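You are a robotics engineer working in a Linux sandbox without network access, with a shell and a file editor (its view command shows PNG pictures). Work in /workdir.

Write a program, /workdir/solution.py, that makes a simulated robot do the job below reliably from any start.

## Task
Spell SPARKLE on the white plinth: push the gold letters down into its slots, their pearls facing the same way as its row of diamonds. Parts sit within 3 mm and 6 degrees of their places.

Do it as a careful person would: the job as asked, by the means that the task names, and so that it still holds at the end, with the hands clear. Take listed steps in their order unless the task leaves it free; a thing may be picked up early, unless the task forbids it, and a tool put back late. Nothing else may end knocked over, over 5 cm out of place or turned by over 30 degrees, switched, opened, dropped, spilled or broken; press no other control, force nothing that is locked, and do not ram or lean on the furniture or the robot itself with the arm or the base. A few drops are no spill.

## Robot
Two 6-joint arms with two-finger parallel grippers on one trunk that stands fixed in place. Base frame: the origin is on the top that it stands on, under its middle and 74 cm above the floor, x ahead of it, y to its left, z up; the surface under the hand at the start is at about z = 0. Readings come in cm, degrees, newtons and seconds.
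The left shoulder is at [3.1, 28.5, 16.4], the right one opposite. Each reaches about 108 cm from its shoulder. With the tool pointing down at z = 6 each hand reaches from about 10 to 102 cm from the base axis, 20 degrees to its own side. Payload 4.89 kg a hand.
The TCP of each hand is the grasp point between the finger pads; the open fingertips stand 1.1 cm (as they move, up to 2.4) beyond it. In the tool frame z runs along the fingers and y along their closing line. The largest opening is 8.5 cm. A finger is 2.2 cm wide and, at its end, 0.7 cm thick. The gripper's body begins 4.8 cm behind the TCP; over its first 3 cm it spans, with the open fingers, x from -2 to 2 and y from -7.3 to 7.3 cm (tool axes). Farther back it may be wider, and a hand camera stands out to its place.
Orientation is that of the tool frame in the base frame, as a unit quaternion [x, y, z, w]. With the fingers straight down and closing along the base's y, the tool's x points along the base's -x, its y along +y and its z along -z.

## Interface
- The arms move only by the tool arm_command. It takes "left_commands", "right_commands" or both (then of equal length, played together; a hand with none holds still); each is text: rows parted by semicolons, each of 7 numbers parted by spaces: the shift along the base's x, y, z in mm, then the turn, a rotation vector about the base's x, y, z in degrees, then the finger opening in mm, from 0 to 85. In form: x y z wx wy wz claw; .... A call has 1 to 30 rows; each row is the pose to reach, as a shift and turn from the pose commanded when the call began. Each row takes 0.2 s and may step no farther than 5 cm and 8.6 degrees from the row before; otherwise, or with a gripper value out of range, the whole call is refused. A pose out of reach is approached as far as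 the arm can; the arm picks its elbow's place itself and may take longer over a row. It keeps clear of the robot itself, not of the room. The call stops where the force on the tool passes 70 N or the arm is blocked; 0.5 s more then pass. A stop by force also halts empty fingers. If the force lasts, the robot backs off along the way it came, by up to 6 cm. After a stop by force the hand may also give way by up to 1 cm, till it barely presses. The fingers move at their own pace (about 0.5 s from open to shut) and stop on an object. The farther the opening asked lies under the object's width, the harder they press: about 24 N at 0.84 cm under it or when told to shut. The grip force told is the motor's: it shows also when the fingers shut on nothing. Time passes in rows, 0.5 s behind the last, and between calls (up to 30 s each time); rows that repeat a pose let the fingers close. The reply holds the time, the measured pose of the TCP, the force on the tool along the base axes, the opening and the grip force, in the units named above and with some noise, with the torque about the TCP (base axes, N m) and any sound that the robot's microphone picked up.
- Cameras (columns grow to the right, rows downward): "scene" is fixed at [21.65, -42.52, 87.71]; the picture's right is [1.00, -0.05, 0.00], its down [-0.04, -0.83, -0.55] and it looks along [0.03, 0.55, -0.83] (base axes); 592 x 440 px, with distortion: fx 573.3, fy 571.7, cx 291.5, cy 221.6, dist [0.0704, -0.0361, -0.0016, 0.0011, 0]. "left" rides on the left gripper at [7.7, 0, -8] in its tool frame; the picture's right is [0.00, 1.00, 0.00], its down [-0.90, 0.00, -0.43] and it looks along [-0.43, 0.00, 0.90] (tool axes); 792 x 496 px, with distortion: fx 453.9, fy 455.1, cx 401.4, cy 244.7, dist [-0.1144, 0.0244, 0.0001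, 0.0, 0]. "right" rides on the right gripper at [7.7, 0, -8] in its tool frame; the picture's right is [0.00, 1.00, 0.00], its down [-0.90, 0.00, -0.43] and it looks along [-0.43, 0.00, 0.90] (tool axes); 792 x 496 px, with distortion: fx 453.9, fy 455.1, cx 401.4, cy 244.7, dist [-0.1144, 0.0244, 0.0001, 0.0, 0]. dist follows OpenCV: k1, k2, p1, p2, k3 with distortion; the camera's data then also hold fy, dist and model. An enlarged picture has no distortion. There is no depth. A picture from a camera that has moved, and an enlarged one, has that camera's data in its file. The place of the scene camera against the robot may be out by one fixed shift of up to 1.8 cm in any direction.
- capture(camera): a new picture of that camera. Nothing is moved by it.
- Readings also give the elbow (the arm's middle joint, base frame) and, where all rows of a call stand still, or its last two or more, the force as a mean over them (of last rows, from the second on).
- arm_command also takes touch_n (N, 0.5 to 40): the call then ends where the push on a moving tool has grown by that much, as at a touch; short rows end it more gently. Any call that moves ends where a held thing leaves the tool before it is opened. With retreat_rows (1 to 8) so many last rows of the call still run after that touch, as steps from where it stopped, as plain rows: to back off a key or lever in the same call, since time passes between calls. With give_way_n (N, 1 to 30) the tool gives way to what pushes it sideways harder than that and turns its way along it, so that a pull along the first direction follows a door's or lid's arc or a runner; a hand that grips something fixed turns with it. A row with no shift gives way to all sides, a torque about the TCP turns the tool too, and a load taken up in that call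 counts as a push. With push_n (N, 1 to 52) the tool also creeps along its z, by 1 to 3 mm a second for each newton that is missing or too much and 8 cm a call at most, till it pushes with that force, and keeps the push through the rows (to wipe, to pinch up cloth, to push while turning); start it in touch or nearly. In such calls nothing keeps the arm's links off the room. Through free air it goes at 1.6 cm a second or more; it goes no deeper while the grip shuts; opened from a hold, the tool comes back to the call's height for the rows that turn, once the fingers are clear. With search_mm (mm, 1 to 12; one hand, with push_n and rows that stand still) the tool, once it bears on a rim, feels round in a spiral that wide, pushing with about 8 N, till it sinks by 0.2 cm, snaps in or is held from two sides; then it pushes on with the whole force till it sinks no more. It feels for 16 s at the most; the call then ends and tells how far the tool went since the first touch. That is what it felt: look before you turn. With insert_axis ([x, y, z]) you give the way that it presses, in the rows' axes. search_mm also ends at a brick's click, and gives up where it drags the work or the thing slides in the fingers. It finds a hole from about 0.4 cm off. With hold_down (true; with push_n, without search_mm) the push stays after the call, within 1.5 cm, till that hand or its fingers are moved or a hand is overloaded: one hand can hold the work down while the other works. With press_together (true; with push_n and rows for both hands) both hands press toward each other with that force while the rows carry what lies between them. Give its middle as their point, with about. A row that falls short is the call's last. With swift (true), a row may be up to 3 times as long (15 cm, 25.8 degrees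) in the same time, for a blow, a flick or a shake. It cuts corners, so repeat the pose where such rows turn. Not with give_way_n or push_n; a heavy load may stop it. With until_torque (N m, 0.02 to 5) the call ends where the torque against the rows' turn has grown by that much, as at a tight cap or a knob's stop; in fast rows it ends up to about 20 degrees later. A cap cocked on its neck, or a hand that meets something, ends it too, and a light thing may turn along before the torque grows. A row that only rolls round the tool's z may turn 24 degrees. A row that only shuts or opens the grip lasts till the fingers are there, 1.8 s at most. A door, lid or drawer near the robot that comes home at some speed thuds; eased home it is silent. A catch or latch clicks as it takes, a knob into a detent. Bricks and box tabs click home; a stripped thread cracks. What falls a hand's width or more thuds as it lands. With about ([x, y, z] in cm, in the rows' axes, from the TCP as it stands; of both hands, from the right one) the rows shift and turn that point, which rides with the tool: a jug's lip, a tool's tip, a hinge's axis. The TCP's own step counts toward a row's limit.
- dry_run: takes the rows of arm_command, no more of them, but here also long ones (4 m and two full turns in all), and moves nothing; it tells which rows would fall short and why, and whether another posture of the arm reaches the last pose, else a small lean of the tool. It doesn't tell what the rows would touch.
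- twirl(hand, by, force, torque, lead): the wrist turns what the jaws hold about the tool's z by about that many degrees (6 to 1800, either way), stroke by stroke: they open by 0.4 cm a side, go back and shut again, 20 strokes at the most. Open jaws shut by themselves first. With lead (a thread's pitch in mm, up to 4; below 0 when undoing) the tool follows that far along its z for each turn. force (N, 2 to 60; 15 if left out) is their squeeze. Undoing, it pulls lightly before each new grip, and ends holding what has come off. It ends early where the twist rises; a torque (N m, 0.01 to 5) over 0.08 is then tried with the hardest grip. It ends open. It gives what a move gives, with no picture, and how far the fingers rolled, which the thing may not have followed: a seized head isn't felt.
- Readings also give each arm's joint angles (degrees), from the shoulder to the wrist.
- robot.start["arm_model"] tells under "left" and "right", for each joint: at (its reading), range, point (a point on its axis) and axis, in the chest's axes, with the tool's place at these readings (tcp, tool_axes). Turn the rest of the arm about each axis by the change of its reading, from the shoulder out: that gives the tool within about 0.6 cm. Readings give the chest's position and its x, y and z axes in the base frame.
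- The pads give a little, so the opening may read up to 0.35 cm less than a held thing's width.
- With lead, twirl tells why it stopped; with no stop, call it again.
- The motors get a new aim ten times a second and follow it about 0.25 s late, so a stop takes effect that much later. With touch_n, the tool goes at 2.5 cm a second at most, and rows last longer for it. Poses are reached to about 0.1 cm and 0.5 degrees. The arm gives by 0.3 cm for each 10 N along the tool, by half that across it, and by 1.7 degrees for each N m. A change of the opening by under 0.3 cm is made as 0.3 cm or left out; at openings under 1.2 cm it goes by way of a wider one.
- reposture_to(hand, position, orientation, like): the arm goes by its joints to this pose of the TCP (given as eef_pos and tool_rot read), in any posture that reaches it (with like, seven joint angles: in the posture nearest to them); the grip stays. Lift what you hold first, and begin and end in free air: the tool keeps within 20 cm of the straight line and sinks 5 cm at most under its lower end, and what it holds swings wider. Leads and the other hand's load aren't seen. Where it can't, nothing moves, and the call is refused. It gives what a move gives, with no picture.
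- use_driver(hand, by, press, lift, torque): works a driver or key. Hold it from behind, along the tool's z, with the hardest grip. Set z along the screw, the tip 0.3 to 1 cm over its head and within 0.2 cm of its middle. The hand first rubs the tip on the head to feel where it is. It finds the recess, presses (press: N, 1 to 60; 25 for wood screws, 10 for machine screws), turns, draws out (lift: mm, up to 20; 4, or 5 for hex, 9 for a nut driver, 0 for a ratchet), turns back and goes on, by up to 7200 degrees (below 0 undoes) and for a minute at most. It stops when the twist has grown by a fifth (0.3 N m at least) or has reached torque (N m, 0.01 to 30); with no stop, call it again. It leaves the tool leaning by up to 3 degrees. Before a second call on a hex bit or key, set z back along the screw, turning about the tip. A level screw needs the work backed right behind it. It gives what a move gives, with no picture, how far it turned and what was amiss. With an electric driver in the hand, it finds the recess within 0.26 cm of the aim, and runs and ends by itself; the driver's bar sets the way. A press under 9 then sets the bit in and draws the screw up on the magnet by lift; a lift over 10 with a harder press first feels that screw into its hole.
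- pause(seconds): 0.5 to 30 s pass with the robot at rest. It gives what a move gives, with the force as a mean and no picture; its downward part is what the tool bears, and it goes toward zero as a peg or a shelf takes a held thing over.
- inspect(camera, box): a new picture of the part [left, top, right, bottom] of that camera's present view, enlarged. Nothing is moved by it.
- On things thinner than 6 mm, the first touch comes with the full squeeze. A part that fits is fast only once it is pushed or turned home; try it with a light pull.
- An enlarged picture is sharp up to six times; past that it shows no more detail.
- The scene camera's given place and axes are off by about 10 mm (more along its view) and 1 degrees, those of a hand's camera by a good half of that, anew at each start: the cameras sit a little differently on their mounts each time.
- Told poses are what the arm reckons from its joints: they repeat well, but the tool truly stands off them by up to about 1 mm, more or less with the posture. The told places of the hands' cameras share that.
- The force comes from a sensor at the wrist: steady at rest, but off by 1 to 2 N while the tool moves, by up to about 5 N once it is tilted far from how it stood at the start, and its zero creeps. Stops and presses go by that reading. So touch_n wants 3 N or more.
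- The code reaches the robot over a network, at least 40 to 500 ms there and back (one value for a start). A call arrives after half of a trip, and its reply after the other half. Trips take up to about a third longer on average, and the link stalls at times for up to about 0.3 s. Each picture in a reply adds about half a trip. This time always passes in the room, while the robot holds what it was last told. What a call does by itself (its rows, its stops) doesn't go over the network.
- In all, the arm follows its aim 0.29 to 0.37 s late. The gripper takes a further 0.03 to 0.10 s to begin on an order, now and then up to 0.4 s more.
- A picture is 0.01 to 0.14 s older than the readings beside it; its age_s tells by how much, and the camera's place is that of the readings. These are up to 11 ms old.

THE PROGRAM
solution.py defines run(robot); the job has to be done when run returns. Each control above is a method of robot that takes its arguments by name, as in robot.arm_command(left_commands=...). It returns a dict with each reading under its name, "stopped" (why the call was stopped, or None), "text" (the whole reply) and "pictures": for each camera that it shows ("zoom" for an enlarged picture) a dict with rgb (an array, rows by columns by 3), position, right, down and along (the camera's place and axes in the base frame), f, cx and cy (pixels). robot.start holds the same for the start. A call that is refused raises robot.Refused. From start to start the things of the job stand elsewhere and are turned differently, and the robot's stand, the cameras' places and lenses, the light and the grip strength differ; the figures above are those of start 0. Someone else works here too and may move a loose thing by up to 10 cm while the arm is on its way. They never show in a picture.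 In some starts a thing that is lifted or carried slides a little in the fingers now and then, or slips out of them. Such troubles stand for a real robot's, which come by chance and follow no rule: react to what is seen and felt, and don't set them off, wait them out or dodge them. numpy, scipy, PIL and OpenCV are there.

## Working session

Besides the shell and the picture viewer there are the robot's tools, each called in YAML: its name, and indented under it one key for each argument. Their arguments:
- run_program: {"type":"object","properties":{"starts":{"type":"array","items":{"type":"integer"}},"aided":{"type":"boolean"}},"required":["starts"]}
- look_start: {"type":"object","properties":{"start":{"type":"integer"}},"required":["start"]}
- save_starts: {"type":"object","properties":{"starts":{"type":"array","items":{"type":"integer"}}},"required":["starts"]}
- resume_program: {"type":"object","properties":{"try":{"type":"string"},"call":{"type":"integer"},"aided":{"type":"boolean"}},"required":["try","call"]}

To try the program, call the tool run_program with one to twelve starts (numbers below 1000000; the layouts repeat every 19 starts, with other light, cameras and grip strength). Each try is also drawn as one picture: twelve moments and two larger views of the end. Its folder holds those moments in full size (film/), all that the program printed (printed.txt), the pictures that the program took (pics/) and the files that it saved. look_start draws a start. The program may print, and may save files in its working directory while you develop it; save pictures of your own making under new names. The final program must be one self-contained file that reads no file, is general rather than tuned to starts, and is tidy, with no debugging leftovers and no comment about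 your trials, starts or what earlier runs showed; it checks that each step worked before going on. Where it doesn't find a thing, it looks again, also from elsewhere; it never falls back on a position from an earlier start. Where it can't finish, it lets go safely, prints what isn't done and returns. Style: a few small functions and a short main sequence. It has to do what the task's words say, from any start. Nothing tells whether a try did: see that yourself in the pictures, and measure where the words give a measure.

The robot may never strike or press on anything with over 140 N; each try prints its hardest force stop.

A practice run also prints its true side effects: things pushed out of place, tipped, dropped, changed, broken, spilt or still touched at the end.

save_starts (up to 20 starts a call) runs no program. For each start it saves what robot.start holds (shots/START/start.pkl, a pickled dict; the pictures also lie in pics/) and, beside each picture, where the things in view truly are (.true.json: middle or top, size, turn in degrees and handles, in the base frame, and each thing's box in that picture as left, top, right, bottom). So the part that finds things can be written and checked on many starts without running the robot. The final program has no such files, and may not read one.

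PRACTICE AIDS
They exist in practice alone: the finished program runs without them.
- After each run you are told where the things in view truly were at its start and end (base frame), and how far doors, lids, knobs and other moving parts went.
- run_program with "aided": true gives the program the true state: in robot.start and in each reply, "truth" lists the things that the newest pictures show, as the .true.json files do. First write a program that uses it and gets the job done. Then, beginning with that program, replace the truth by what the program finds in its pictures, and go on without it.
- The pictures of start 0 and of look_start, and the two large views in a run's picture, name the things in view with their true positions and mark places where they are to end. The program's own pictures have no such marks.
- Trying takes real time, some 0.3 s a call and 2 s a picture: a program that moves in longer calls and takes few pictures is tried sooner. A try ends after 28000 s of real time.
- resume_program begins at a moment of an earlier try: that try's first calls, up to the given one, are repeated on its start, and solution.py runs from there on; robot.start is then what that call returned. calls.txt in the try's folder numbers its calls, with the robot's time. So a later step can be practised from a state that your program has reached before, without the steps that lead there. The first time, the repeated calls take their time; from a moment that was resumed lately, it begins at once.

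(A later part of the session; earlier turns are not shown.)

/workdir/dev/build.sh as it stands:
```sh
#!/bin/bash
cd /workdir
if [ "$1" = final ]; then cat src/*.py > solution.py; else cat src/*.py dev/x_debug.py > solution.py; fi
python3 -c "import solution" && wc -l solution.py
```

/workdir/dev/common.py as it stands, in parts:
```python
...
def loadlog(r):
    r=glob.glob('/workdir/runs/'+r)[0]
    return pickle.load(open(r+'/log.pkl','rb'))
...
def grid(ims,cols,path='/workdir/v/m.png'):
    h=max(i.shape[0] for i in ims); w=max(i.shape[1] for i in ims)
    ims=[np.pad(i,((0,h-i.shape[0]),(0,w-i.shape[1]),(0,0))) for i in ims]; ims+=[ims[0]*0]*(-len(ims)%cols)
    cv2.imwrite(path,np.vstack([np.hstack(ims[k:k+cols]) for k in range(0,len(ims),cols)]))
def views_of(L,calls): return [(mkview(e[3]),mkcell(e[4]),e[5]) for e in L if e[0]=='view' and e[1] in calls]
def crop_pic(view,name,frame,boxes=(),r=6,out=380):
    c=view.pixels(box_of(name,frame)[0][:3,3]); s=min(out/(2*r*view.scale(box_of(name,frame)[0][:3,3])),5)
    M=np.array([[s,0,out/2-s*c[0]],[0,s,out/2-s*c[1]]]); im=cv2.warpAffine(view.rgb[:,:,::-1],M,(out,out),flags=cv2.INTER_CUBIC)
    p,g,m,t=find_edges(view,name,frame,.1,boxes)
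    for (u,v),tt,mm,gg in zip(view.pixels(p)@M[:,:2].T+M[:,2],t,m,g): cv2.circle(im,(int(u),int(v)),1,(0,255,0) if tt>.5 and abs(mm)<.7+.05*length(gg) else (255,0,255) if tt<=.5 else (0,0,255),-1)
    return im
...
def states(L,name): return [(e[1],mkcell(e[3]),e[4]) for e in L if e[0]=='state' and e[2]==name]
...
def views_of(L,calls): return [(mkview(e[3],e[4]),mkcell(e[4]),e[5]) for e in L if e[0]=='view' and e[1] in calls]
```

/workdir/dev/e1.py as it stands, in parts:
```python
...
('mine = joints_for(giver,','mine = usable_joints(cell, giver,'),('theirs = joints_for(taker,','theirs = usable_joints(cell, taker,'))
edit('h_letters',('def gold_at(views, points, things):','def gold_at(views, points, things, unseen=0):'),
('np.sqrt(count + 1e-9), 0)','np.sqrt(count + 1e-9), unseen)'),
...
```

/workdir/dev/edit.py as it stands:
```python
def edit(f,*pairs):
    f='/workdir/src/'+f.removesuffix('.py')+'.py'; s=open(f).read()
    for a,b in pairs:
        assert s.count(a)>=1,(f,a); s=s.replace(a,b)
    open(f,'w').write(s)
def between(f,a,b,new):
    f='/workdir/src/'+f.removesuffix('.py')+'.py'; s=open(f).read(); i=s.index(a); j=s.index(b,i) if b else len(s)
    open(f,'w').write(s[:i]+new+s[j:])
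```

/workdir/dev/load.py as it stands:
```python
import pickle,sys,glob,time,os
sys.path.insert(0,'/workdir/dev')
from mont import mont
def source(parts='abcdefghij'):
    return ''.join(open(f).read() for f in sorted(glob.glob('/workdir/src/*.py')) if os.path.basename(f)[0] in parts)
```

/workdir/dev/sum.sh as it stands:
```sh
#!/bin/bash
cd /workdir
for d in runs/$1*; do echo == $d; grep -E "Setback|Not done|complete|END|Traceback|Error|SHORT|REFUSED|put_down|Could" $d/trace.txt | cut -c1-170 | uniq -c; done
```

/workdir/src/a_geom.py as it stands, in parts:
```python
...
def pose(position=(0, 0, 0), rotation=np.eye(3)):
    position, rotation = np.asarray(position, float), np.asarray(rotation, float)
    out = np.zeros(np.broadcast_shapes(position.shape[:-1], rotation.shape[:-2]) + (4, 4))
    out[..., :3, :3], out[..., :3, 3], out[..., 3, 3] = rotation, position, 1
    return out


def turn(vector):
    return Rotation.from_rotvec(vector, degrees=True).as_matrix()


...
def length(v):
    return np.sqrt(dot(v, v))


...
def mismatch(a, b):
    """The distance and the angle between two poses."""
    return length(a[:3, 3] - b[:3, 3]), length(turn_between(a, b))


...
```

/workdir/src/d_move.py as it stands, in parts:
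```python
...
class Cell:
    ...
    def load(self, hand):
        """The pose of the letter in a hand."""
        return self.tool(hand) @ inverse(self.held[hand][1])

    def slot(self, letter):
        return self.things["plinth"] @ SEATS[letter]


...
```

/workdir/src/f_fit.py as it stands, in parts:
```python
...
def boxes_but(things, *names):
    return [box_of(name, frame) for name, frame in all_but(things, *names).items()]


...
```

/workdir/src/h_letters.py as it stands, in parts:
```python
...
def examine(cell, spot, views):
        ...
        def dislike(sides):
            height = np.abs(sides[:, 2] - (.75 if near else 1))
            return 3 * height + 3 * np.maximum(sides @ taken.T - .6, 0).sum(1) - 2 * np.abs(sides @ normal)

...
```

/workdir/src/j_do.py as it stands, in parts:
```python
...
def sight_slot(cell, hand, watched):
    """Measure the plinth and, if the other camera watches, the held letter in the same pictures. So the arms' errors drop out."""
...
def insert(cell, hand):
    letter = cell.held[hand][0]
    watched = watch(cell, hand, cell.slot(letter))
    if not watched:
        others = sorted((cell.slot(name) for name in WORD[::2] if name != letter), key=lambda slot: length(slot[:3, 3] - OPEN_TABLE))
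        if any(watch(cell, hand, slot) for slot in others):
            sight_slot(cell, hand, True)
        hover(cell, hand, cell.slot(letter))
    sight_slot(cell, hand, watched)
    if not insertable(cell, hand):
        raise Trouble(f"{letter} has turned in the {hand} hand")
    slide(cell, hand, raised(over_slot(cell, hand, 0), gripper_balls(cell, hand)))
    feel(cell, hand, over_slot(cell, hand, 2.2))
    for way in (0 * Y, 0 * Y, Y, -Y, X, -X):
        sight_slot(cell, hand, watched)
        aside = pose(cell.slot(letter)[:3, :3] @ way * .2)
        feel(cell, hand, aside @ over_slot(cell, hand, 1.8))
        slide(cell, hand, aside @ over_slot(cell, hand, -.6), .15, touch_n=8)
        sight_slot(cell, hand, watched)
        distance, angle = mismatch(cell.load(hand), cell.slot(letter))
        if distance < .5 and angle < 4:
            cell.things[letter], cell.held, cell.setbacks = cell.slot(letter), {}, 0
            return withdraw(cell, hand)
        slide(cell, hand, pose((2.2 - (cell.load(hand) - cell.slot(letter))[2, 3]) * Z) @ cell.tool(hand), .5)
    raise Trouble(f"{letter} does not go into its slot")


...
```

run_program:
  starts: [303,305,308,309,310,311,312,313,314]

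```text
start 303: the program ran to its end; ended at 623 s after 293 calls; force stops 0; side effects: none; picture: runs/024_start303/film.png
truly, at the start (base frame, cm): white plinth middle [24.5, 17.3, 1.4], turned -84.0 degrees; gold s-shaped letter middle [46.7, -10.7, 0.6], turned -50.0 degrees; gold p-shaped letter middle [27.5, -16.9, 4.4], turned -90.0 degrees; gold a-shaped letter middle [27.5, 49.3, 4.4], turned -90.0 degrees; gold r-shaped letter middle [36.5, -8.1, 4.4], turned -90.0 degrees; gold k-shaped letter middle [25.6, 58.4, 0.7], turned -178.0 degrees; gold l-shaped letter middle [19.2, -19.3, 0.6], turned 95.0 degrees; gold e-shaped letter middle [36.5, 43.7, 4.4], turned -90.0 degrees; letter stand middle [32.0, -12.5, 1.0], turned -90.0 degrees
truly, at the end (base frame, cm): white plinth middle [24.5, 17.3, 1.4], turned -84.0 degrees; gold s-shaped letter middle [22.8, 32.2, 5.2], turned -84.0 degrees; gold p-shaped letter middle [23.4, 27.3, 5.2], turned -84.0 degrees; gold a-shaped letter middle [24.0, 22.3, 5.2], turned -83.0 degrees; gold r-shaped letter middle [24.5, 17.3, 5.2], turned -84.0 degrees; gold k-shaped letter middle [25.0, 12.4, 5.2], turned -84.0 degrees; gold l-shaped letter middle [25.6, 7.3, 5.2], turned -84.0 degrees; gold e-shaped letter middle [26.2, 2.4, 5.2], turned -84.0 degrees
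SPARKLE stands complete.

start 305: the program ran to its end; ended at 699 s after 364 calls; force stops 0; side effects: none; picture: runs/024_start305/film.png
truly, at the start (base frame, cm): white plinth middle [27.7, 14.6, 1.4], turned 31.0 degrees; gold s-shaped letter middle [31.5, -15.3, 4.4], turned -90.0 degrees; gold p-shaped letter middle [37.3, -22.0, 2.1], turned -8.0 degrees; gold a-shaped letter middle [22.5, 49.3, 4.4], turned -90.0 degrees; gold r-shaped letter middle [32.7, -1.0, 0.7], turned -175.0 degrees; gold k-shaped letter middle [35.8, 60.6, 0.7], turned -165.0 degrees; gold l-shaped letter middle [22.5, -9.7, 4.4], turned -90.0 degrees; gold e-shaped letter middle [31.3, 33.6, 0.7], turned 58.0 degrees; letter stand middle [27.0, -12.5, 1.0], turned -90.0 degrees
truly, at the end (base frame, cm): white plinth middle [27.7, 14.6, 1.4], turned 31.0 degrees; gold s-shaped letter middle [14.9, 6.8, 5.2], turned 31.0 degrees; gold p-shaped letter middle [19.3, 9.4, 5.2], turned 31.0 degrees; gold a-shaped letter middle [23.5, 12.0, 5.2], turned 32.0 degrees; gold r-shaped letter middle [27.8, 14.6, 5.2], turned 31.0 degrees; gold k-shaped letter middle [32.0, 17.2, 5.2], turned 31.0 degrees; gold l-shaped letter middle [36.3, 19.8, 5.2], turned 31.0 degrees; gold e-shaped letter middle [40.6, 22.4, 5.2], turned 32.0 degrees
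SPARKLE stands complete.

start 308: the program ran to its end; ended at 758 s after 361 calls; force stops 0; side effects: none; picture: runs/024_start308/film.png
truly, at the start (base frame, cm): white plinth middle [31.2, 17.5, 1.4], turned -158.0 degrees; gold s-shaped letter middle [38.6, 3.1, 2.0], turned -84.0 degrees; gold p-shaped letter middle [27.5, -16.9, 4.4], turned -90.0 degrees; gold a-shaped letter middle [27.3, 52.2, 4.4], turned -92.0 degrees; gold r-shaped letter middle [43.8, -14.7, 0.6], turned -101.0 degrees; gold k-shaped letter middle [36.3, 53.5, 4.4], turned -92.0 degrees; gold l-shaped letter middle [20.2, -15.3, 0.7], turned -151.0 degrees; gold e-shaped letter middle [39.9, 39.7, 2.1], turned -105.0 degrees
truly, at the end (base frame, cm): white plinth middle [31.2, 17.5, 1.4], turned -158.0 degrees; gold s-shaped letter middle [45.1, 23.1, 5.2], turned -158.0 degrees; gold p-shaped letter middle [40.5, 21.2, 5.2], turned -158.0 degrees; gold a-shaped letter middle [35.9, 19.3, 5.2], turned -158.0 degrees; gold r-shaped letter middle [31.2, 17.5, 5.2], turned -158.0 degrees; gold k-shaped letter middle [26.6, 15.7, 5.2], turned -158.0 degrees; gold l-shaped letter middle [22.0, 13.8, 5.2], turned -158.0 degrees; gold e-shaped letter middle [17.3, 11.9, 5.2], turned -158.0 degrees; gold t-shaped letter middle [26.9, 45.0, 4.4], turned -92.0 degrees; letter stand middle [31.6, 49.2, 1.0], turned -92.0 degrees
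SPARKLE stands complete.

start 309: the program ran to its end; ended at 772 s after 312 calls; force stops 0; side effects: none; picture: runs/024_start309/film.png
truly, at the start (base frame, cm): white plinth middle [23.1, 22.5, 1.4], turned -171.0 degrees; gold s-shaped letter middle [31.5, -10.3, 4.4], turned -90.0 degrees; gold p-shaped letter middle [22.5, -11.9, 4.4], turned -90.0 degrees; gold a-shaped letter middle [35.7, 61.1, 0.7], turned 62.0 degrees; gold r-shaped letter middle [18.2, 1.4, 3.6], turned 28.0 degrees; gold k-shaped letter middle [30.6, 67.7, 0.7], turned 163.0 degrees; gold l-shaped letter middle [40.1, -3.8, 0.7], turned 44.0 degrees; gold e-shaped letter middle [19.1, 66.2, 2.1], turned -90.0 degrees; letter stand middle [27.0, -7.5, 1.0], turned -90.0 degrees
truly, at the end (base frame, cm): white plinth middle [23.1, 22.5, 1.4], turned -171.0 degrees; gold s-shaped letter middle [37.8, 24.9, 5.2], turned -171.0 degrees; gold p-shaped letter middle [33.0, 24.1, 5.2], turned -170.0 degrees; gold a-shaped letter middle [28.0, 23.3, 5.2], turned -170.0 degrees; gold r-shaped letter middle [23.0, 22.5, 5.2], turned -171.0 degrees; gold k-shaped letter middle [18.1, 21.7, 5.2], turned -171.0 degrees; gold l-shaped letter middle [13.2, 20.9, 5.2], turned -170.0 degrees; gold e-shaped letter middle [8.2, 20.0, 5.2], turned -171.0 degrees; gold t-shaped letter middle [22.5, 47.1, 4.4], turned -90.0 degrees; letter stand middle [27.0, 51.5, 1.0], turned -90.0 degrees
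SPARKLE stands complete.

start 310: the program ran to its end; ended at 639 s after 272 calls; force stops 0; side effects: none; picture: runs/024_start310/film.png
truly, at the start (base frame, cm): white plinth middle [34.4, 18.8, 1.4], turned 132.0 degrees; gold p-shaped letter middle [18.3, -22.5, 0.6], turned 102.0 degrees; gold a-shaped letter middle [27.5, 49.3, 4.4], turned -90.0 degrees; gold r-shaped letter middle [39.0, -23.2, 1.7], turned -114.0 degrees; gold k-shaped letter middle [36.5, 50.9, 4.4], turned -90.0 degrees; gold l-shaped letter middle [27.5, -9.7, 4.4], turned -90.0 degrees; gold e-shaped letter middle [36.5, 43.7, 4.4], turned -90.0 degrees; letter stand middle [32.0, -12.5, 1.0], turned -90.0 degrees
truly, at the end (base frame, cm): white plinth middle [34.4, 18.8, 1.4], turned 132.0 degrees; gold s-shaped letter middle [44.4, 7.5, 5.2], turned 132.0 degrees; gold p-shaped letter middle [41.1, 11.3, 5.2], turned 132.0 degrees; gold a-shaped letter middle [37.7, 15.0, 5.2], turned 132.0 degrees; gold r-shaped letter middle [34.4, 18.8, 5.2], turned 132.0 degrees; gold k-shaped letter middle [31.1, 22.5, 5.2], turned 132.0 degrees; gold l-shaped letter middle [27.8, 26.3, 5.2], turned 131.0 degrees; gold e-shaped letter middle [24.5, 30.0, 5.2], turned 132.0 degrees
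SPARKLE stands complete.

start 311: the program ran to its end; ended at 837 s after 392 calls; force stops 0; side effects: none; picture: runs/024_start311/film.png
truly, at the start (base frame, cm): white plinth middle [28.4, 18.0, 1.4], turned -110.0 degrees; gold s-shaped letter middle [36.5, -15.3, 4.4], turned -90.0 degrees; gold p-shaped letter middle [44.7, -10.8, 0.7], turned 70.0 degrees; gold a-shaped letter middle [19.7, 50.3, 0.7], turned -132.0 degrees; gold r-shaped letter middle [19.2, -13.6, 0.7], turned -86.0 degrees; gold k-shaped letter middle [48.3, 44.9, 0.6], turned -53.0 degrees; gold l-shaped letter middle [22.9, -5.8, 3.6], turned -103.0 degrees; gold e-shaped letter middle [36.5, 43.7, 4.4], turned -90.0 degrees; letter stand middle [32.0, -12.5, 1.0], turned -90.0 degrees; gold t-shaped letter middle [27.5, 42.1, 4.4], turned -90.0 degrees; letter stand middle [32.0, 46.5, 1.0], turned -90.0 degrees
truly, at the end (base frame, cm): white plinth middle [28.4, 18.0, 1.4], turned -110.0 degrees; gold s-shaped letter middle [33.6, 32.1, 5.2], turned -111.0 degrees; gold p-shaped letter middle [31.9, 27.4, 5.2], turned -110.0 degrees; gold a-shaped letter middle [30.1, 22.7, 5.2], turned -110.0 degrees; gold r-shaped letter middle [28.4, 18.0, 5.2], turned -110.0 degrees; gold k-shaped letter middle [26.7, 13.3, 5.2], turned -110.0 degrees; gold l-shaped letter middle [24.9, 8.6, 5.2], turned -110.0 degrees; gold e-shaped letter middle [23.2, 4.0, 5.2], turned -110.0 degrees
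SPARKLE stands complete.

start 312: the program ran to its end; ended at 641 s after 300 calls; force stops 0; side effects: none; picture: runs/024_start312/film.png
truly, at the start (base frame, cm): white plinth middle [24.9, 15.2, 1.4], turned -137.0 degrees; gold s-shaped letter middle [43.1, -31.5, 0.7], turned 2.0 degrees; gold p-shaped letter middle [29.3, -3.3, 0.6], turned 2.0 degrees; gold a-shaped letter middle [27.3, 43.7, 4.4], turned -83.0 degrees; gold r-shaped letter middle [37.0, -3.6, 0.6], turned -42.0 degrees; gold k-shaped letter middle [31.6, 54.1, 0.6], turned 16.0 degrees; gold l-shaped letter middle [27.5, -14.7, 4.4], turned -90.0 degrees; gold e-shaped letter middle [37.0, 39.3, 4.4], turned -83.0 degrees; letter stand middle [32.0, -17.5, 1.0], turned -90.0 degrees
truly, at the end (base frame, cm): white plinth middle [24.9, 15.2, 1.4], turned -137.0 degrees; gold s-shaped letter middle [35.9, 25.4, 5.2], turned -137.0 degrees; gold p-shaped letter middle [32.2, 22.0, 5.2], turned -137.0 degrees; gold a-shaped letter middle [28.6, 18.6, 5.2], turned -137.0 degrees; gold r-shaped letter middle [24.9, 15.2, 5.2], turned -137.0 degrees; gold k-shaped letter middle [21.2, 11.8, 5.2], turned -137.0 degrees; gold l-shaped letter middle [17.5, 8.4, 5.2], turned -137.0 degrees; gold e-shaped letter middle [13.9, 4.9, 5.2], turned -137.0 degrees
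SPARKLE stands complete.

start 313: the program ran to its end; ended at 665 s after 310 calls; force stops 0; side effects: none; picture: runs/024_start313/film.png
truly, at the start (base frame, cm): white plinth middle [29.6, 24.0, 1.4], turned -33.0 degrees; gold s-shaped letter middle [46.2, -8.6, 0.7], turned 83.0 degrees; gold p-shaped letter middle [28.7, -22.0, 0.7], turned 4.0 degrees; gold a-shaped letter middle [27.4, 54.2, 4.4], turned -92.0 degrees; gold r-shaped letter middle [20.2, -4.4, 0.7], turned -93.0 degrees; gold k-shaped letter middle [33.7, 60.9, 2.1], turned 172.0 degrees; gold l-shaped letter middle [27.5, -4.7, 4.4], turned -90.0 degrees; gold e-shaped letter middle [36.2, 48.3, 4.4], turned -92.0 degrees; letter stand middle [32.0, -7.5, 1.0], turned -90.0 degrees; letter stand middle [31.8, 51.3, 1.0], turned -92.0 degrees
truly, at the end (base frame, cm): white plinth middle [29.6, 24.0, 1.4], turned -33.0 degrees; gold s-shaped letter middle [17.1, 32.2, 5.2], turned -33.0 degrees; gold p-shaped letter middle [21.2, 29.4, 5.2], turned -33.0 degrees; gold a-shaped letter middle [25.4, 26.7, 5.2], turned -33.0 degrees; gold r-shaped letter middle [29.7, 24.0, 5.2], turned -33.0 degrees; gold k-shaped letter middle [33.8, 21.2, 5.2], turned -33.0 degrees; gold l-shaped letter middle [38.0, 18.5, 5.2], turned -33.0 degrees; gold e-shaped letter middle [42.2, 15.7, 5.2], turned -33.0 degrees
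SPARKLE stands complete.

start 314: the program ran to its end; ended at 715 s after 311 calls; force stops 0; side effects: none; picture: runs/024_start314/film.png
truly, at the start (base frame, cm): white plinth middle [26.9, 16.9, 1.4], turned 78.0 degrees; gold s-shaped letter middle [35.4, -25.5, 0.7], turned -42.0 degrees; gold p-shaped letter middle [43.7, -17.9, 2.1], turned -173.0 degrees; gold a-shaped letter middle [35.2, 55.4, 3.6], turned 8.0 degrees; gold r-shaped letter middle [46.8, -12.7, 0.7], turned 92.0 degrees; gold k-shaped letter middle [39.2, 33.5, 0.6], turned 174.0 degrees; gold l-shaped letter middle [26.7, -9.6, 4.4], turned -90.0 degrees; gold e-shaped letter middle [46.5, 42.7, 0.7], turned 66.0 degrees; letter stand middle [31.2, -12.4, 1.0], turned -90.0 degrees
truly, at the end (base frame, cm): white plinth middle [26.9, 16.9, 1.4], turned 78.0 degrees; gold s-shaped letter middle [23.8, 2.2, 5.2], turned 78.0 degrees; gold p-shaped letter middle [24.8, 7.1, 5.2], turned 78.0 degrees; gold a-shaped letter middle [25.9, 12.0, 5.2], turned 78.0 degrees; gold r-shaped letter middle [26.9, 16.9, 5.2], turned 78.0 degrees; gold k-shaped letter middle [27.9, 21.8, 5.2], turned 78.0 degrees; gold l-shaped letter middle [29.0, 26.7, 5.2], turned 78.0 degrees; gold e-shaped letter middle [29.9, 31.6, 5.2], turned 78.0 degrees
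SPARKLE stands complete.
```

```bash
cd /workdir; dev/sum.sh 024 | cut -c1-160; sort -k2 -n /tmp/mem.txt | tail -2; for d in runs/024_*; do echo $d inserts $(grep -c "> insert" $d/trace.txt) stops $(grep -c "STOP.*changed by as much" $d/trace.txt) surveys $(grep -c "> survey" $d/trace.txt) unsure $(grep -c "examine False" $d/trace.txt); done
```

```text
== runs/024_start303
      1 SPARKLE stands complete.
      1  293  622.6  END cpu 48
== runs/024_start305
      1 Setback: L does not go into its slot
      1 SPARKLE stands complete.
      1  364  698.9  END cpu 51
== runs/024_start308
      1 Setback: not every letter stands in its slot
      1 SPARKLE stands complete.
      1  361  757.8  END cpu 56
== runs/024_start309
      1 SPARKLE stands complete.
      1  312  771.6  END cpu 53
== runs/024_start310
      1 SPARKLE stands complete.
      1  272  638.5  END cpu 44
== runs/024_start311
      1 Setback: the left hand met something
      1 Setback: no letter lay within the fingers' reach
      1 SPARKLE stands complete.
      1  392  836.7  END cpu 60
== runs/024_start312
      1 Setback: K has shifted in the left hand
      1 SPARKLE stands complete.
      1  300  640.9  END cpu 47
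== runs/024_start313
      1   14   23.5   SHORT P([25.24, 42.24, 37.01] r[-41.4, -164.1, -15.3]) t: 23.5
      1 Setback: K has shifted in the left hand
      1 SPARKLE stands complete.
      1  310  665.3  END cpu 55
== runs/024_start314
      1 SPARKLE stands complete.
      1  311  714.7  END cpu 44
22:50:58 2376 275 273 271 270 269 264 258 255 244 16 16 16 16 16 16 16 16 16 15
22:44:57 2389 293 275 273 272 267 258 256 247 212 15 15 15 15 15 15 15 15 15 15
runs/024_start303 inserts 7 stops 7 surveys 1 unsure 0
runs/024_start305 inserts 8 stops 13 surveys 1 unsure 0
runs/024_start308 inserts 7 stops 7 surveys 2 unsure 1
runs/024_start309 inserts 7 stops 7 surveys 1 unsure 0
runs/024_start310 inserts 7 stops 7 surveys 1 unsure 0
runs/024_start311 inserts 7 stops 9 surveys 3 unsure 0
runs/024_start312 inserts 7 stops 7 surveys 1 unsure 0
runs/024_start313 inserts 7 stops 7 surveys 1 unsure 0
runs/024_start314 inserts 7 stops 7 surveys 1 unsure 0
```

```bash
cd /workdir; f(){ grep -v "> sight_slot\|> measure_hold\|fit stand" | sed 's/stopped in row \([0-9]*\).*\[\[/row \1 [[/' | cut -c1-150; }; echo 305; awk '/pick L/{f=1} f' runs/024_start305/trace.txt | f | grep -v "fit plinth" | head -42; echo 308; grep -v "fit plinth" runs/024_start308/trace.txt | f | grep -n -B0 -A0 "examine\|recognise\|survey\|check_word\|Setback\|> pick" | head -90
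```

```text
305
 214  460.2   > pick L left P([-1.4, -0.1, 4.31] r[0.0, 180.0, 0.0]) 1.20
 218  472.6      fit L share 0.86 moved 0.08 0.8
 221  479.0      closed 1.2 want 1.20
 223  482.5  > insert left
 228  491.9       fit L share 0.92 moved 0.18 0.3
 228  491.9      held L at [36.21, 19.79, 13.64] yaw 31.2 tilt 0 grip P([-1.35, -0.08, 4.43] r[-0.0, -179.8, 0.0]) open 1.2
 232  496.7       fit L share 0.91 moved 0.04 0.3
 232  496.7      held L at [36.23, 19.72, 7.42] yaw 31.3 tilt 0 grip P([-1.37, -0.06, 4.42] r[-0.0, -179.5, -0.0]) open 1.2
 234  501.8    STOP row 16 [[0.8, -0.9, 0.9], [3.8, 2.3, 2.0]]
 236  501.8       fit L share 0.75 moved 0.59 7.5
 236  501.8       fit L share 0.72 moved 0.50 1.5
 236  501.8       fit L share 0.24 moved 0.51 5.6
 236  501.8       fit L share 0.46 moved 0.71 4.0
 236  501.8       fit L share 0.29 moved 0.65 2.6
 236  501.8       fit L share 0.30 moved 0.34 1.4
 236  501.8       fit L share 0.34 moved 1.86 14.7
 236  501.8       fit L share 0.31 moved 0.58 2.0
 236  501.8       fit L share 0.70 moved 1.31 3.1
 236  501.8       fit L share 0.56 moved 1.18 0.9
 236  501.8       fit L share 0.00 moved 0.62 0.2
 236  501.8       fit L share 0.36 moved 1.01 1.2
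 236  501.8       fit L share 0.44 moved 0.24 1.9
 236  501.8       fit L share 0.59 moved 1.12 18.0
 236  501.8       fit L share 0.35 moved 0.86 12.2
 236  501.8       fit L share 0.35 moved 0.72 1.5
 236  501.8       fit L share 0.33 moved 0.38 1.0
 236  501.8       fit L share 0.31 moved 1.57 3.8
 236  501.8       fit L share 0.31 moved 1.61 10.1
 236  501.8       fit L share 0.22 moved 0.46 6.5
 236  501.8       fit L share 0.33 moved 0.68 0.5
 236  501.8       fit L share 0.22 moved 0.22 3.3
 236  501.8       fit L share 0.46 moved 0.85 5.2
 236  501.8       fit L share 0.26 moved 0.73 1.5
 236  501.8       fit L share 0.72 moved 0.93 11.5
 236  501.8       fit L share 0.49 moved 0.43 5.3
 236  501.8       fit L share 0.29 moved 0.11 2.8
 236  501.8       fit L share 0.48 moved 0.35 9.0
 236  501.8       fit L share 0.48 moved 0.48 0.3
 236  501.8       fit L share 0.17 moved 1.15 10.8
 236  501.8       fit L share 0.24 moved 0.78 13.2
 236  501.8       fit L share 0.38 moved 0.73 3.9
 236  501.8       fit L share 0.57 moved 0.97 0.4
308
1:   1    2.3  > survey
--
10:  55  126.3   > examine [43.07, -14.2, 1.54] .
11:  61  139.5    = recognise (R P([41.61, -14.16, 0.74] r[-65.3, 79.0, -76.0]) True) cpu 1.8
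12:  61  139.5   = examine True cpu 1.9
13:  61  139.5   > examine [36.4, 53.36, 4.7] .
14:  67  153.1    = recognise (K P([36.34, 53.43, 2.11] r[-0.8, 1.9, -92.7]) True) cpu 1.4
15:  67  153.1   = examine True cpu 1.6
16:  67  153.1   > examine [27.45, -16.7, 4.78] .
17:  73  166.7    = recognise (R P([27.57, -16.83, 2.07] r[-0.6, 0.2, -90.7]) False) cpu 1.3
18:  75  171.6    = recognise (P P([27.59, -16.85, 2.09] r[-0.1, 0.2, -90.4]) False) cpu 1.8
19:  80  188.8    = recognise (R P([27.57, -16.85, 2.08] r[-0.1, 0.5, -89.9]) False) cpu 1.8
20:  82  195.2    = recognise (P P([27.5, -16.9, 2.01] r[-0.2, 0.8, -90.4]) False) cpu 1.8
21:  84  202.5   = examine False cpu 7.2
22:  84  202.5   > examine [27.12, 45.34, 4.86] .
23:  86  208.7    = recognise (T P([27.0, 44.97, 2.05] r[0.2, -0.1, -92.7]) True) cpu 1.3
24:  86  208.7   = examine True cpu 1.4
25:  86  208.7   > examine [27.34, 52.1, 3.9] .
26:  86  208.7    = recognise (A P([27.28, 52.19, 2.19] r[-0.1, 0.4, -91.5]) False) cpu 1.4
27:  88  215.2    = recognise (A P([27.28, 52.19, 2.27] r[0.1, -0.2, -90.9]) True) cpu 1.7
28:  88  215.2   = examine True cpu 3.2
29:  88  215.2   > examine [21.36, -16.39, 1.58] .
30:  88  215.2    = recognise (L P([21.25, -17.45, 0.64] r[30.3, -110.6, -111.7]) True) cpu 2.2
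31:  88  215.2   = examine True cpu 2.2
32:  88  215.2   > examine [40.02, 40.19, 1.98] .
33:  92  229.4    = recognise (E P([40.48, 42.07, 2.26] r[60.4, -79.2, 56.0]) True) cpu 1.7
34:  92  229.4   = examine True cpu 1.8
35:  92  229.4   > examine [38.59, 2.98, 2.24] .
36:  98  242.9    = recognise (S P([38.98, 0.86, 2.28] r[-78.0, 69.6, 71.5]) True) cpu 1.7
37:  98  242.9   = examine True cpu 1.9
--
50:  98  242.9   > pick S right P([-1.01, -0.1, 1.9] r[0.0, 90.0, 0.0]) 1.20
--
68: 132  308.4   > pick A left P([0.08, -0.1, 4.23] r[0.0, 165.0, 0.0]) 1.20
--
81: 155  346.8   > pick R right P([0.0, -1.71, 0.94] r[-69.3, 69.3, 69.3]) 4.40
--
101: 191  419.4   > pick K left P([-0.7, -0.1, 4.31] r[180.0, 0.0, 0.0]) 1.20
--
114: 214  456.2   > pick L left P([0.79, 1.91, 0.1] r[0.8, -126.9, 126.9]) 2.60
--
134: 251  533.3   > pick E left P([2.33, -0.1, 6.02] r[-0.0, -105.0, -0.0]) 1.20
--
150: 289  615.2  > check_word
--
159:Setback: not every letter stands in its slot
160: 298  634.2  > survey
--
163: 321  673.4   > examine [27.68, -16.65, 4.8] .
164: 327  686.5    = recognise (P P([27.65, -16.87, 2.06] r[-0.1, -0.5, -90.5]) False) cpu 1.4
165: 329  691.2    = recognise (P P([27.63, -16.88, 2.08] r[0.0, -0.2, -90.2]) True) cpu 1.7
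166: 329  691.2   = examine True cpu 3.2
--
180: 329  691.2   > pick P left P([-0.0, -0.1, 5.01] r[0.0, 180.0, 0.0]) 1.20
--
191: 355  743.5  > check_word
```

```bash
cd /workdir; f(){ grep -v "> sight_slot\|> measure_hold\|fit stand" | sed 's/stopped in row \([0-9]*\).*\[\[/row \1 [[/' | cut -c1-150; }; grep -v "fit plinth" runs/024_start311/trace.txt | f | grep -B12 -A24 "met something"; echo; grep -v "fit plinth" runs/024_start311/trace.txt | f | grep "STOP\|held\|> insert" | tail -32
```

```text
 174  395.7      held R at [28.51, 18.08, 13.84] yaw -110.4 tilt 0 grip P([-0.59, -0.09, 4.91] r[-180.0, 0.0, 0.1]) open 1.2
 178  400.6       fit R share 0.92 moved 0.03 0.2
 178  400.6      held R at [28.33, 17.97, 7.36] yaw -110.4 tilt 0 grip P([-0.6, -0.11, 4.91] r[-180.0, 0.0, -0.2]) open 1.2
 180  405.8    STOP row 16 [[0.0, -0.4, -1.1], [0.8, -0.8, 0.8]]
 182  405.8       fit R share 0.90 moved 0.04 0.2
 182  405.8      held R at [28.4, 17.95, 5.26] yaw -110.4 tilt 0 grip P([-0.58, -0.09, 4.89] r[180.0, -0.0, -0.0]) open 1.2
 184  410.1  > fetch
 184  410.1     plan A (inf None None None) cpu 0.0
 184  410.1     plan K (1.40 left P([0.0, -1.71, 0.34] r[-69.3, 69.3, 69.3]) 4.40) cpu 0.8
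 184  410.1   > pick K left P([0.0, -1.71, 0.34] r[-69.3, 69.3, 69.3]) 4.40
 187  417.4      fit K share 0.92 moved 0.08 0.1
 189  422.3     STOP row 15 [[0.3, 0.8, 2.1], [0.5, 0.3, -1.1]]
Setback: the left hand met something
 191  425.7  > survey
 211  456.8   > relocate_plinth P([28.6, 18.4, 2.8] r[0.0, 0.0, 69.0])
 213  459.2   > find_stands [10]
 213  459.2   > examine [45.63, 37.7, 1.11] .
 220  479.4    = recognise (K P([44.75, 36.59, 0.68] r[-85.6, 42.2, -40.8]) True) cpu 1.8
 220  479.4   = examine True cpu 2.0
 220  479.4     plinth at [28.4, 17.95, 1.4] yaw -110.3 tilt 0
 220  479.4     A at [19.67, 50.38, 0.7] yaw -132.3 tilt 90
 220  479.4     E at [36.56, 43.75, 4.55] yaw -90.8 tilt 1
 220  479.4     T at [27.55, 42.2, 4.5] yaw -90.1 tilt 1
 220  479.4     L at [22.91, -5.85, 3.68] yaw -103.3 tilt 0
 220  479.4     S at [33.6, 32.02, 5.2] yaw -110.3 tilt 0
 220  479.4     P at [31.86, 27.33, 5.2] yaw -110.3 tilt 0
 220  479.4     R at [28.4, 17.95, 5.2] yaw -110.3 tilt 0
 220  479.4     stand 1 at [31.88, -12.84, 1.0] yaw -0.5 tilt 0
 220  479.4     stand 2 at [32.07, 46.6, 1.0] yaw 89.9 tilt 0
 220  479.4     K at [46.67, 38.03, 0.56] yaw -52.9 tilt 93
 220  479.4  > fetch
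 220  479.4     plan A (inf None None None) cpu 0.0
 220  479.4     plan K (1.42 left P([0.0, -1.71, 0.34] r[-69.3, -69.3, -69.3]) 4.40) cpu 0.3
 220  479.4   > pick K left P([0.0, -1.71, 0.34] r[-69.3, -69.3, -69.3]) 4.40
 224  491.4      fit K share 0.93 moved 0.13 0.5
 227  497.8      closed 4.4 want 4.40
 230  501.4       fit K share 0.94 moved 0.12 1.4

 167  376.4  > insert right
 174  395.7      held R at [28.51, 18.08, 13.84] yaw -110.4 tilt 0 grip P([-0.59, -0.09, 4.91] r[-180.0, 0.0, 0.1]) open 1.2
 178  400.6      held R at [28.33, 17.97, 7.36] yaw -110.4 tilt 0 grip P([-0.6, -0.11, 4.91] r[-180.0, 0.0, -0.2]) open 1.2
 180  405.8    STOP row 16 [[0.0, -0.4, -1.1], [0.8, -0.8, 0.8]]
 182  405.8      held R at [28.4, 17.95, 5.26] yaw -110.4 tilt 0 grip P([-0.58, -0.09, 4.89] r[180.0, -0.0, -0.0]) open 1.2
 189  422.3     STOP row 15 [[0.3, 0.8, 2.1], [0.5, 0.3, -1.1]]
 230  501.4      held K at [46.52, 38.24, 11.16] yaw -52.1 tilt 91 grip P([0.08, -1.72, 0.29] r[-70.5, -70.1, -68.7]) open 4.4
 235  516.4     held K at [37.45, 4.32, 18.22] yaw -158.4 tilt 57 grip P([0.11, -1.75, 0.43] r[-69.5, -70.0, -68.7]) open 4.4
 240  527.0  > insert right
 246  541.5      held K at [26.6, 13.17, 13.91] yaw -110.4 tilt 0 grip P([-0.21, -0.08, 4.1] r[178.5, -0.0, -23.2]) open 1.2
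 250  546.4      held K at [26.67, 13.27, 7.47] yaw -110.4 tilt 1 grip P([-0.18, -0.1, 4.06] r[178.6, -0.0, -22.5]) open 1.2
 252  551.6    STOP row 16 [[-0.3, -0.8, -0.8], [-0.3, -1.0, 1.1]]
 254  551.6      held K at [26.68, 13.25, 5.3] yaw -110.3 tilt 0 grip P([-0.2, -0.11, 4.04] r[178.6, -0.0, -22.2]) open 1.2
 264  570.1  > insert right
 269  574.0      held L at [24.94, 8.58, 13.67] yaw -109.9 tilt 1 grip P([-1.33, -0.06, 4.41] r[180.0, 0.0, -1.6]) open 1.2
 273  578.9      held L at [24.89, 8.57, 7.39] yaw -110.5 tilt 1 grip P([-1.3, -0.09, 4.4] r[180.0, -0.0, -1.1]) open 1.2
 275  584.2    STOP row 17 [[0.5, -0.7, -0.6], [0.5, -0.2, 0.3]]
 277  584.2      held L at [24.92, 8.6, 5.26] yaw -110.1 tilt 0 grip P([-1.37, -0.12, 4.36] r[180.0, -0.0, -0.7]) open 1.2
 287  604.7  > insert left
 293  617.1      held E at [23.27, 3.91, 13.81] yaw -110.0 tilt 1 grip P([-0.71, -0.16, 5.04] r[180.0, -0.0, -1.5]) open 1.2
 297  622.0      held E at [23.22, 4.04, 7.29] yaw -110.4 tilt 1 grip P([-0.78, -0.16, 5.08] r[-180.0, 0.0, 1.1]) open 1.2
 299  627.2    STOP row 16 [[-1.4, -0.2, 1.6], [-0.1, -1.1, -2.6]]
 301  627.2      held E at [23.27, 4.0, 5.22] yaw -110.4 tilt 0 grip P([-0.76, -0.15, 5.07] r[180.0, -0.0, -1.2]) open 1.2
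 307  650.0     STOP row 9 [[0.1, -0.8, 0.7], [-0.4, -1.0, -2.7]]
 350  748.9      held A at [12.62, 63.36, 10.99] yaw -129.4 tilt 90 grip P([-0.16, 1.28, 2.27] r[-20.9, 116.7, -116.4]) open 7.2
 355  764.6     held A at [36.5, 22.59, 18.31] yaw -71.0 tilt 81 grip P([-0.27, 1.36, 2.34] r[-19.9, 117.6, -117.4]) open 7.2
 366  787.8     held A at [50.95, 29.02, 18.72] yaw -113.5 tilt 48 grip P([0.34, -0.14, 1.41] r[1.4, -88.6, 2.3]) open 1.4
 371  798.1  > insert left
 376  807.3      held A at [30.18, 22.72, 13.94] yaw -109.7 tilt 2 grip P([0.05, -0.11, 5.59] r[180.0, 0.0, 2.7]) open 1.2
 380  812.2      held A at [30.18, 22.71, 7.41] yaw -110.7 tilt 1 grip P([-0.05, -0.16, 5.56] r[180.0, 0.0, 4.0]) open 1.2
 382  817.2    STOP row 15 [[-0.3, 0.0, 1.2], [-0.7, -2.3, -3.7]]
 384  817.2      held A at [30.14, 22.67, 5.25] yaw -110.2 tilt 0 grip P([-0.13, -0.13, 5.56] r[180.0, 0.0, 3.2]) open 1.2
```

```bash
cd /workdir; grep -n " K at\|recognise (K" runs/024_start311/trace.txt | cut -c1-140 | head -5; grep "189  422" runs/024_start311/trace.txt; awk '/pick L/{f=1} f' runs/024_start305/trace.txt | grep "held L\|STOP\|Setback" | sed 's/stopped in row \([0-9]*\).*\[\[/row \1 [[/' | head -28;  cd dev; python3 - <<'EOF'
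exec(open('/workdir/dev/common.py').read())
L=loadlog('024_start305'); ims=[]
for c,cell,a in states(L,'sight_slot'):
    if c in (230,234):
        vs=[v for v,_,_ in views_of(L,(c+1,c+2))]
        it=iter(vs); take_view=lambda *a:next(it)
        sight_slot(cell,'left',True)
        for v in vs: ims.append(crop_pic(v,'L',cell.load('left'),boxes_but(cell.things),r=7,out=400))
L=loadlog('024_start308')
vs=views_of(L,range(68,85)); P=pose((27.5,-16.9,2),turn(-90*Z))
for v,cell,_ in vs[:8]: ims.append(crop_pic(v,'P',P,boxes_but(cell.things),r=7,out=400))
grid(ims,4)
EOF
```

```text
110:  79  182.4    = recognise (K P([46.43, 43.58, 0.71] r[-84.9, 42.2, -41.1]) True) cpu 1.6
128:  85  200.7     K at [48.35, 45.02, 0.62] yaw -53.1 tilt 92
255: 220  479.4    = recognise (K P([44.75, 36.59, 0.68] r[-85.6, 42.2, -40.8]) True) cpu 1.8
267: 220  479.4     K at [46.67, 38.03, 0.56] yaw -52.9 tilt 93
276: 230  501.4      held K at [46.52, 38.24, 11.16] yaw -52.1 tilt 91 grip P([0.08, -1.72, 0.29] r[-70.5, -70.1, -68.7]) open 4.4
 189  422.3     STOP stopped in row 15 (left hand): the force on the tool changed by as much as was asked; the commanded pose now lies on the row's line, as far along as the tool got [[0.3, 0.8, 2.1], [0.5, 0.3, -1.1]]
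 228  491.9      held L at [36.21, 19.79, 13.64] yaw 31.2 tilt 0 grip P([-1.35, -0.08, 4.43] r[-0.0, -179.8, 0.0]) open 1.2
 232  496.7      held L at [36.23, 19.72, 7.42] yaw 31.3 tilt 0 grip P([-1.37, -0.06, 4.42] r[-0.0, -179.5, -0.0]) open 1.2
 234  501.8    STOP row 16 [[0.8, -0.9, 0.9], [3.8, 2.3, 2.0]]
 236  501.8      held L at [36.45, 19.76, 4.71] yaw 31.3 tilt 7 grip P([-1.84, -0.05, 4.78] r[0.0, 173.0, 0.0]) open 1.2
 239  504.9      held L at [36.34, 19.82, 7.9] yaw 31.3 tilt 1 grip P([-1.36, -0.07, 4.45] r[-0.0, -178.6, -0.0]) open 1.2
 241  510.2    STOP row 16 [[0.2, -0.8, 1.2], [3.7, 2.7, 2.0]]
 243  510.2      held L at [36.55, 19.85, 4.73] yaw 31.3 tilt 7 grip P([-1.87, -0.03, 4.81] r[0.0, 174.2, 0.0]) open 1.2
 246  513.3      held L at [36.35, 19.83, 7.91] yaw 31.3 tilt 1 grip P([-1.42, -0.09, 4.47] r[-0.0, -179.3, -0.0]) open 1.2
 248  517.0    STOP row 8 [[0.2, -0.4, 1.7], [3.7, 2.1, 2.3]]
 250  517.0      held L at [36.25, 20.01, 6.48] yaw 31.3 tilt 1 grip P([-1.36, -0.1, 4.46] r[0.0, -178.6, 0.0]) open 1.2
 253  518.5      held L at [36.21, 20.01, 7.38] yaw 31.3 tilt 1 grip P([-1.37, -0.09, 4.43] r[0.0, -178.5, 0.0]) open 1.2
 255  522.2    STOP row 8 [[0.1, -1.0, 1.8], [3.9, 2.8, 1.8]]
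 257  522.2      held L at [36.49, 19.6, 6.47] yaw 31.3 tilt 0 grip P([-1.39, -0.09, 4.43] r[-0.0, -178.8, -0.0]) open 1.2
 260  523.8      held L at [36.44, 19.62, 7.38] yaw 31.4 tilt 0 grip P([-1.38, -0.08, 4.44] r[-0.0, -178.8, -0.0]) open 1.2
 262  526.9    STOP row 6 [[0.6, -0.7, 0.9], [4.0, 2.7, 1.9]]
 264  526.9      held L at [36.59, 19.91, 6.49] yaw 31.3 tilt 0 grip P([-1.37, -0.08, 4.45] r[-0.0, -178.5, -0.0]) open 1.2
 267  528.4      held L at [36.54, 19.95, 7.36] yaw 31.3 tilt 0 grip P([-1.38, -0.08, 4.43] r[-0.0, -178.7, -0.0]) open 1.2
 269  532.2    STOP row 8 [[0.9, -0.5, 1.0], [3.7, 2.3, 1.9]]
 271  532.2      held L at [36.14, 19.69, 6.47] yaw 31.3 tilt 0 grip P([-1.39, -0.09, 4.44] r[-0.0, -178.7, -0.0]) open 1.2
Setback: L does not go into its slot
 278  538.8      held L at [36.3, 19.84, 13.79] yaw 31.4 tilt 1 grip P([-1.39, -0.1, 4.43] r[0.0, -179.6, 0.0]) open 1.2
 282  543.6      held L at [36.23, 19.78, 7.44] yaw 31.4 tilt 1 grip P([-1.34, -0.06, 4.43] r[-0.0, -179.2, -0.0]) open 1.2
 284  548.7    STOP row 16 [[0.5, -0.7, 0.4], [4.8, 2.1, 1.9]]
 286  548.7      held L at [36.32, 19.76, 5.26] yaw 31.3 tilt 0 grip P([-1.38, -0.07, 4.45] r[0.0, -179.3, 0.0]) open 1.2
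 318  609.4    STOP row 16 [[-0.6, -0.2, -0.5], [0.2, 0.4, 1.0]]
 354  680.9    STOP row 16 [[2.3, 0.4, 0.8], [1.4, 0.4, 0.7]]
```

View /workdir/v/m.png

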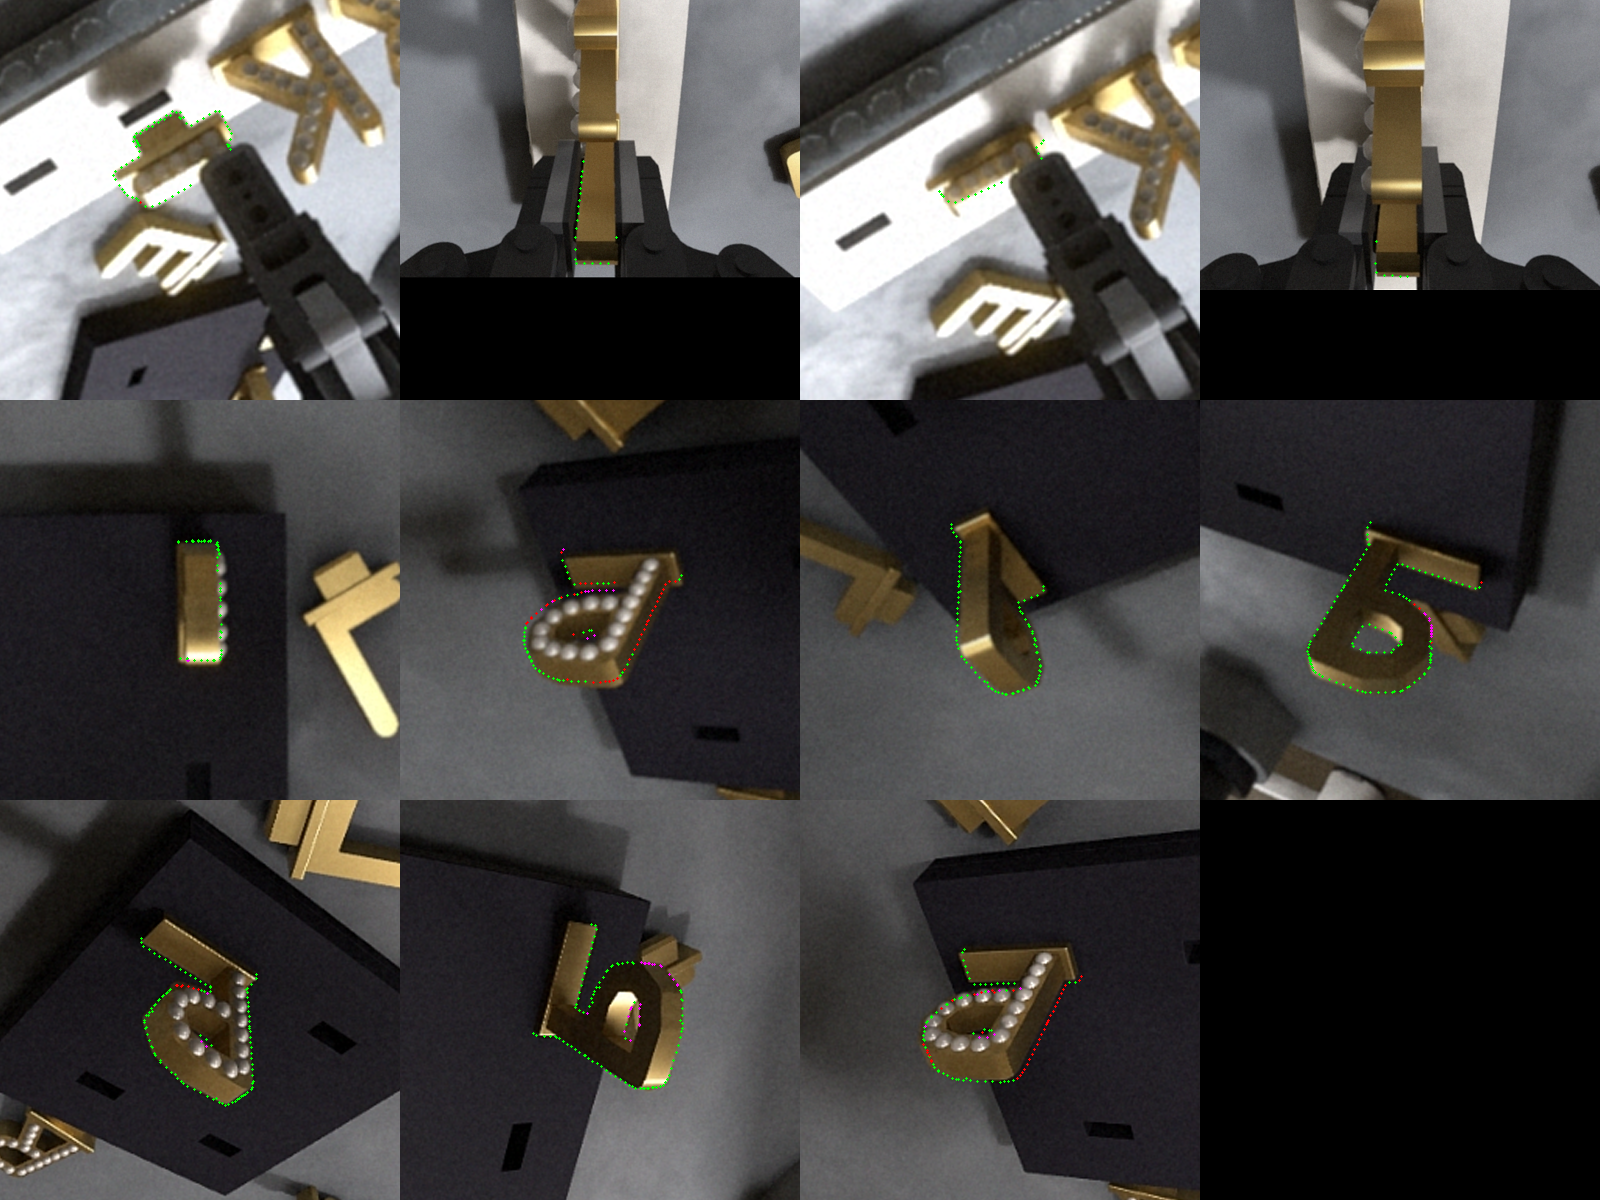

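```bash
cd /workdir; cat > /tmp/e4.py <<'EOF'
import sys; sys.path.insert(0,'/workdir/dev')
from edit import *
edit('j_do',('''        distance, angle = mismatch(cell.load(hand), cell.slot(letter))
        if distance < .5 and angle < 4:
''','''        height = (cell.load(hand) - cell.slot(letter))[2, 3]
        if height < .5:
'''),
("pose((2.2 - (cell.load(hand) - cell.slot(letter))[2, 3]) * Z)","pose((2.2 - height) * Z)"))
edit('h_letters',("(.75 if near else 1))","(.75 - .3 * length(normal[:2]) if near else 1))"))
EOF
python3 /tmp/e4.py; dev/build.sh
```

```text
1808 solution.py
```

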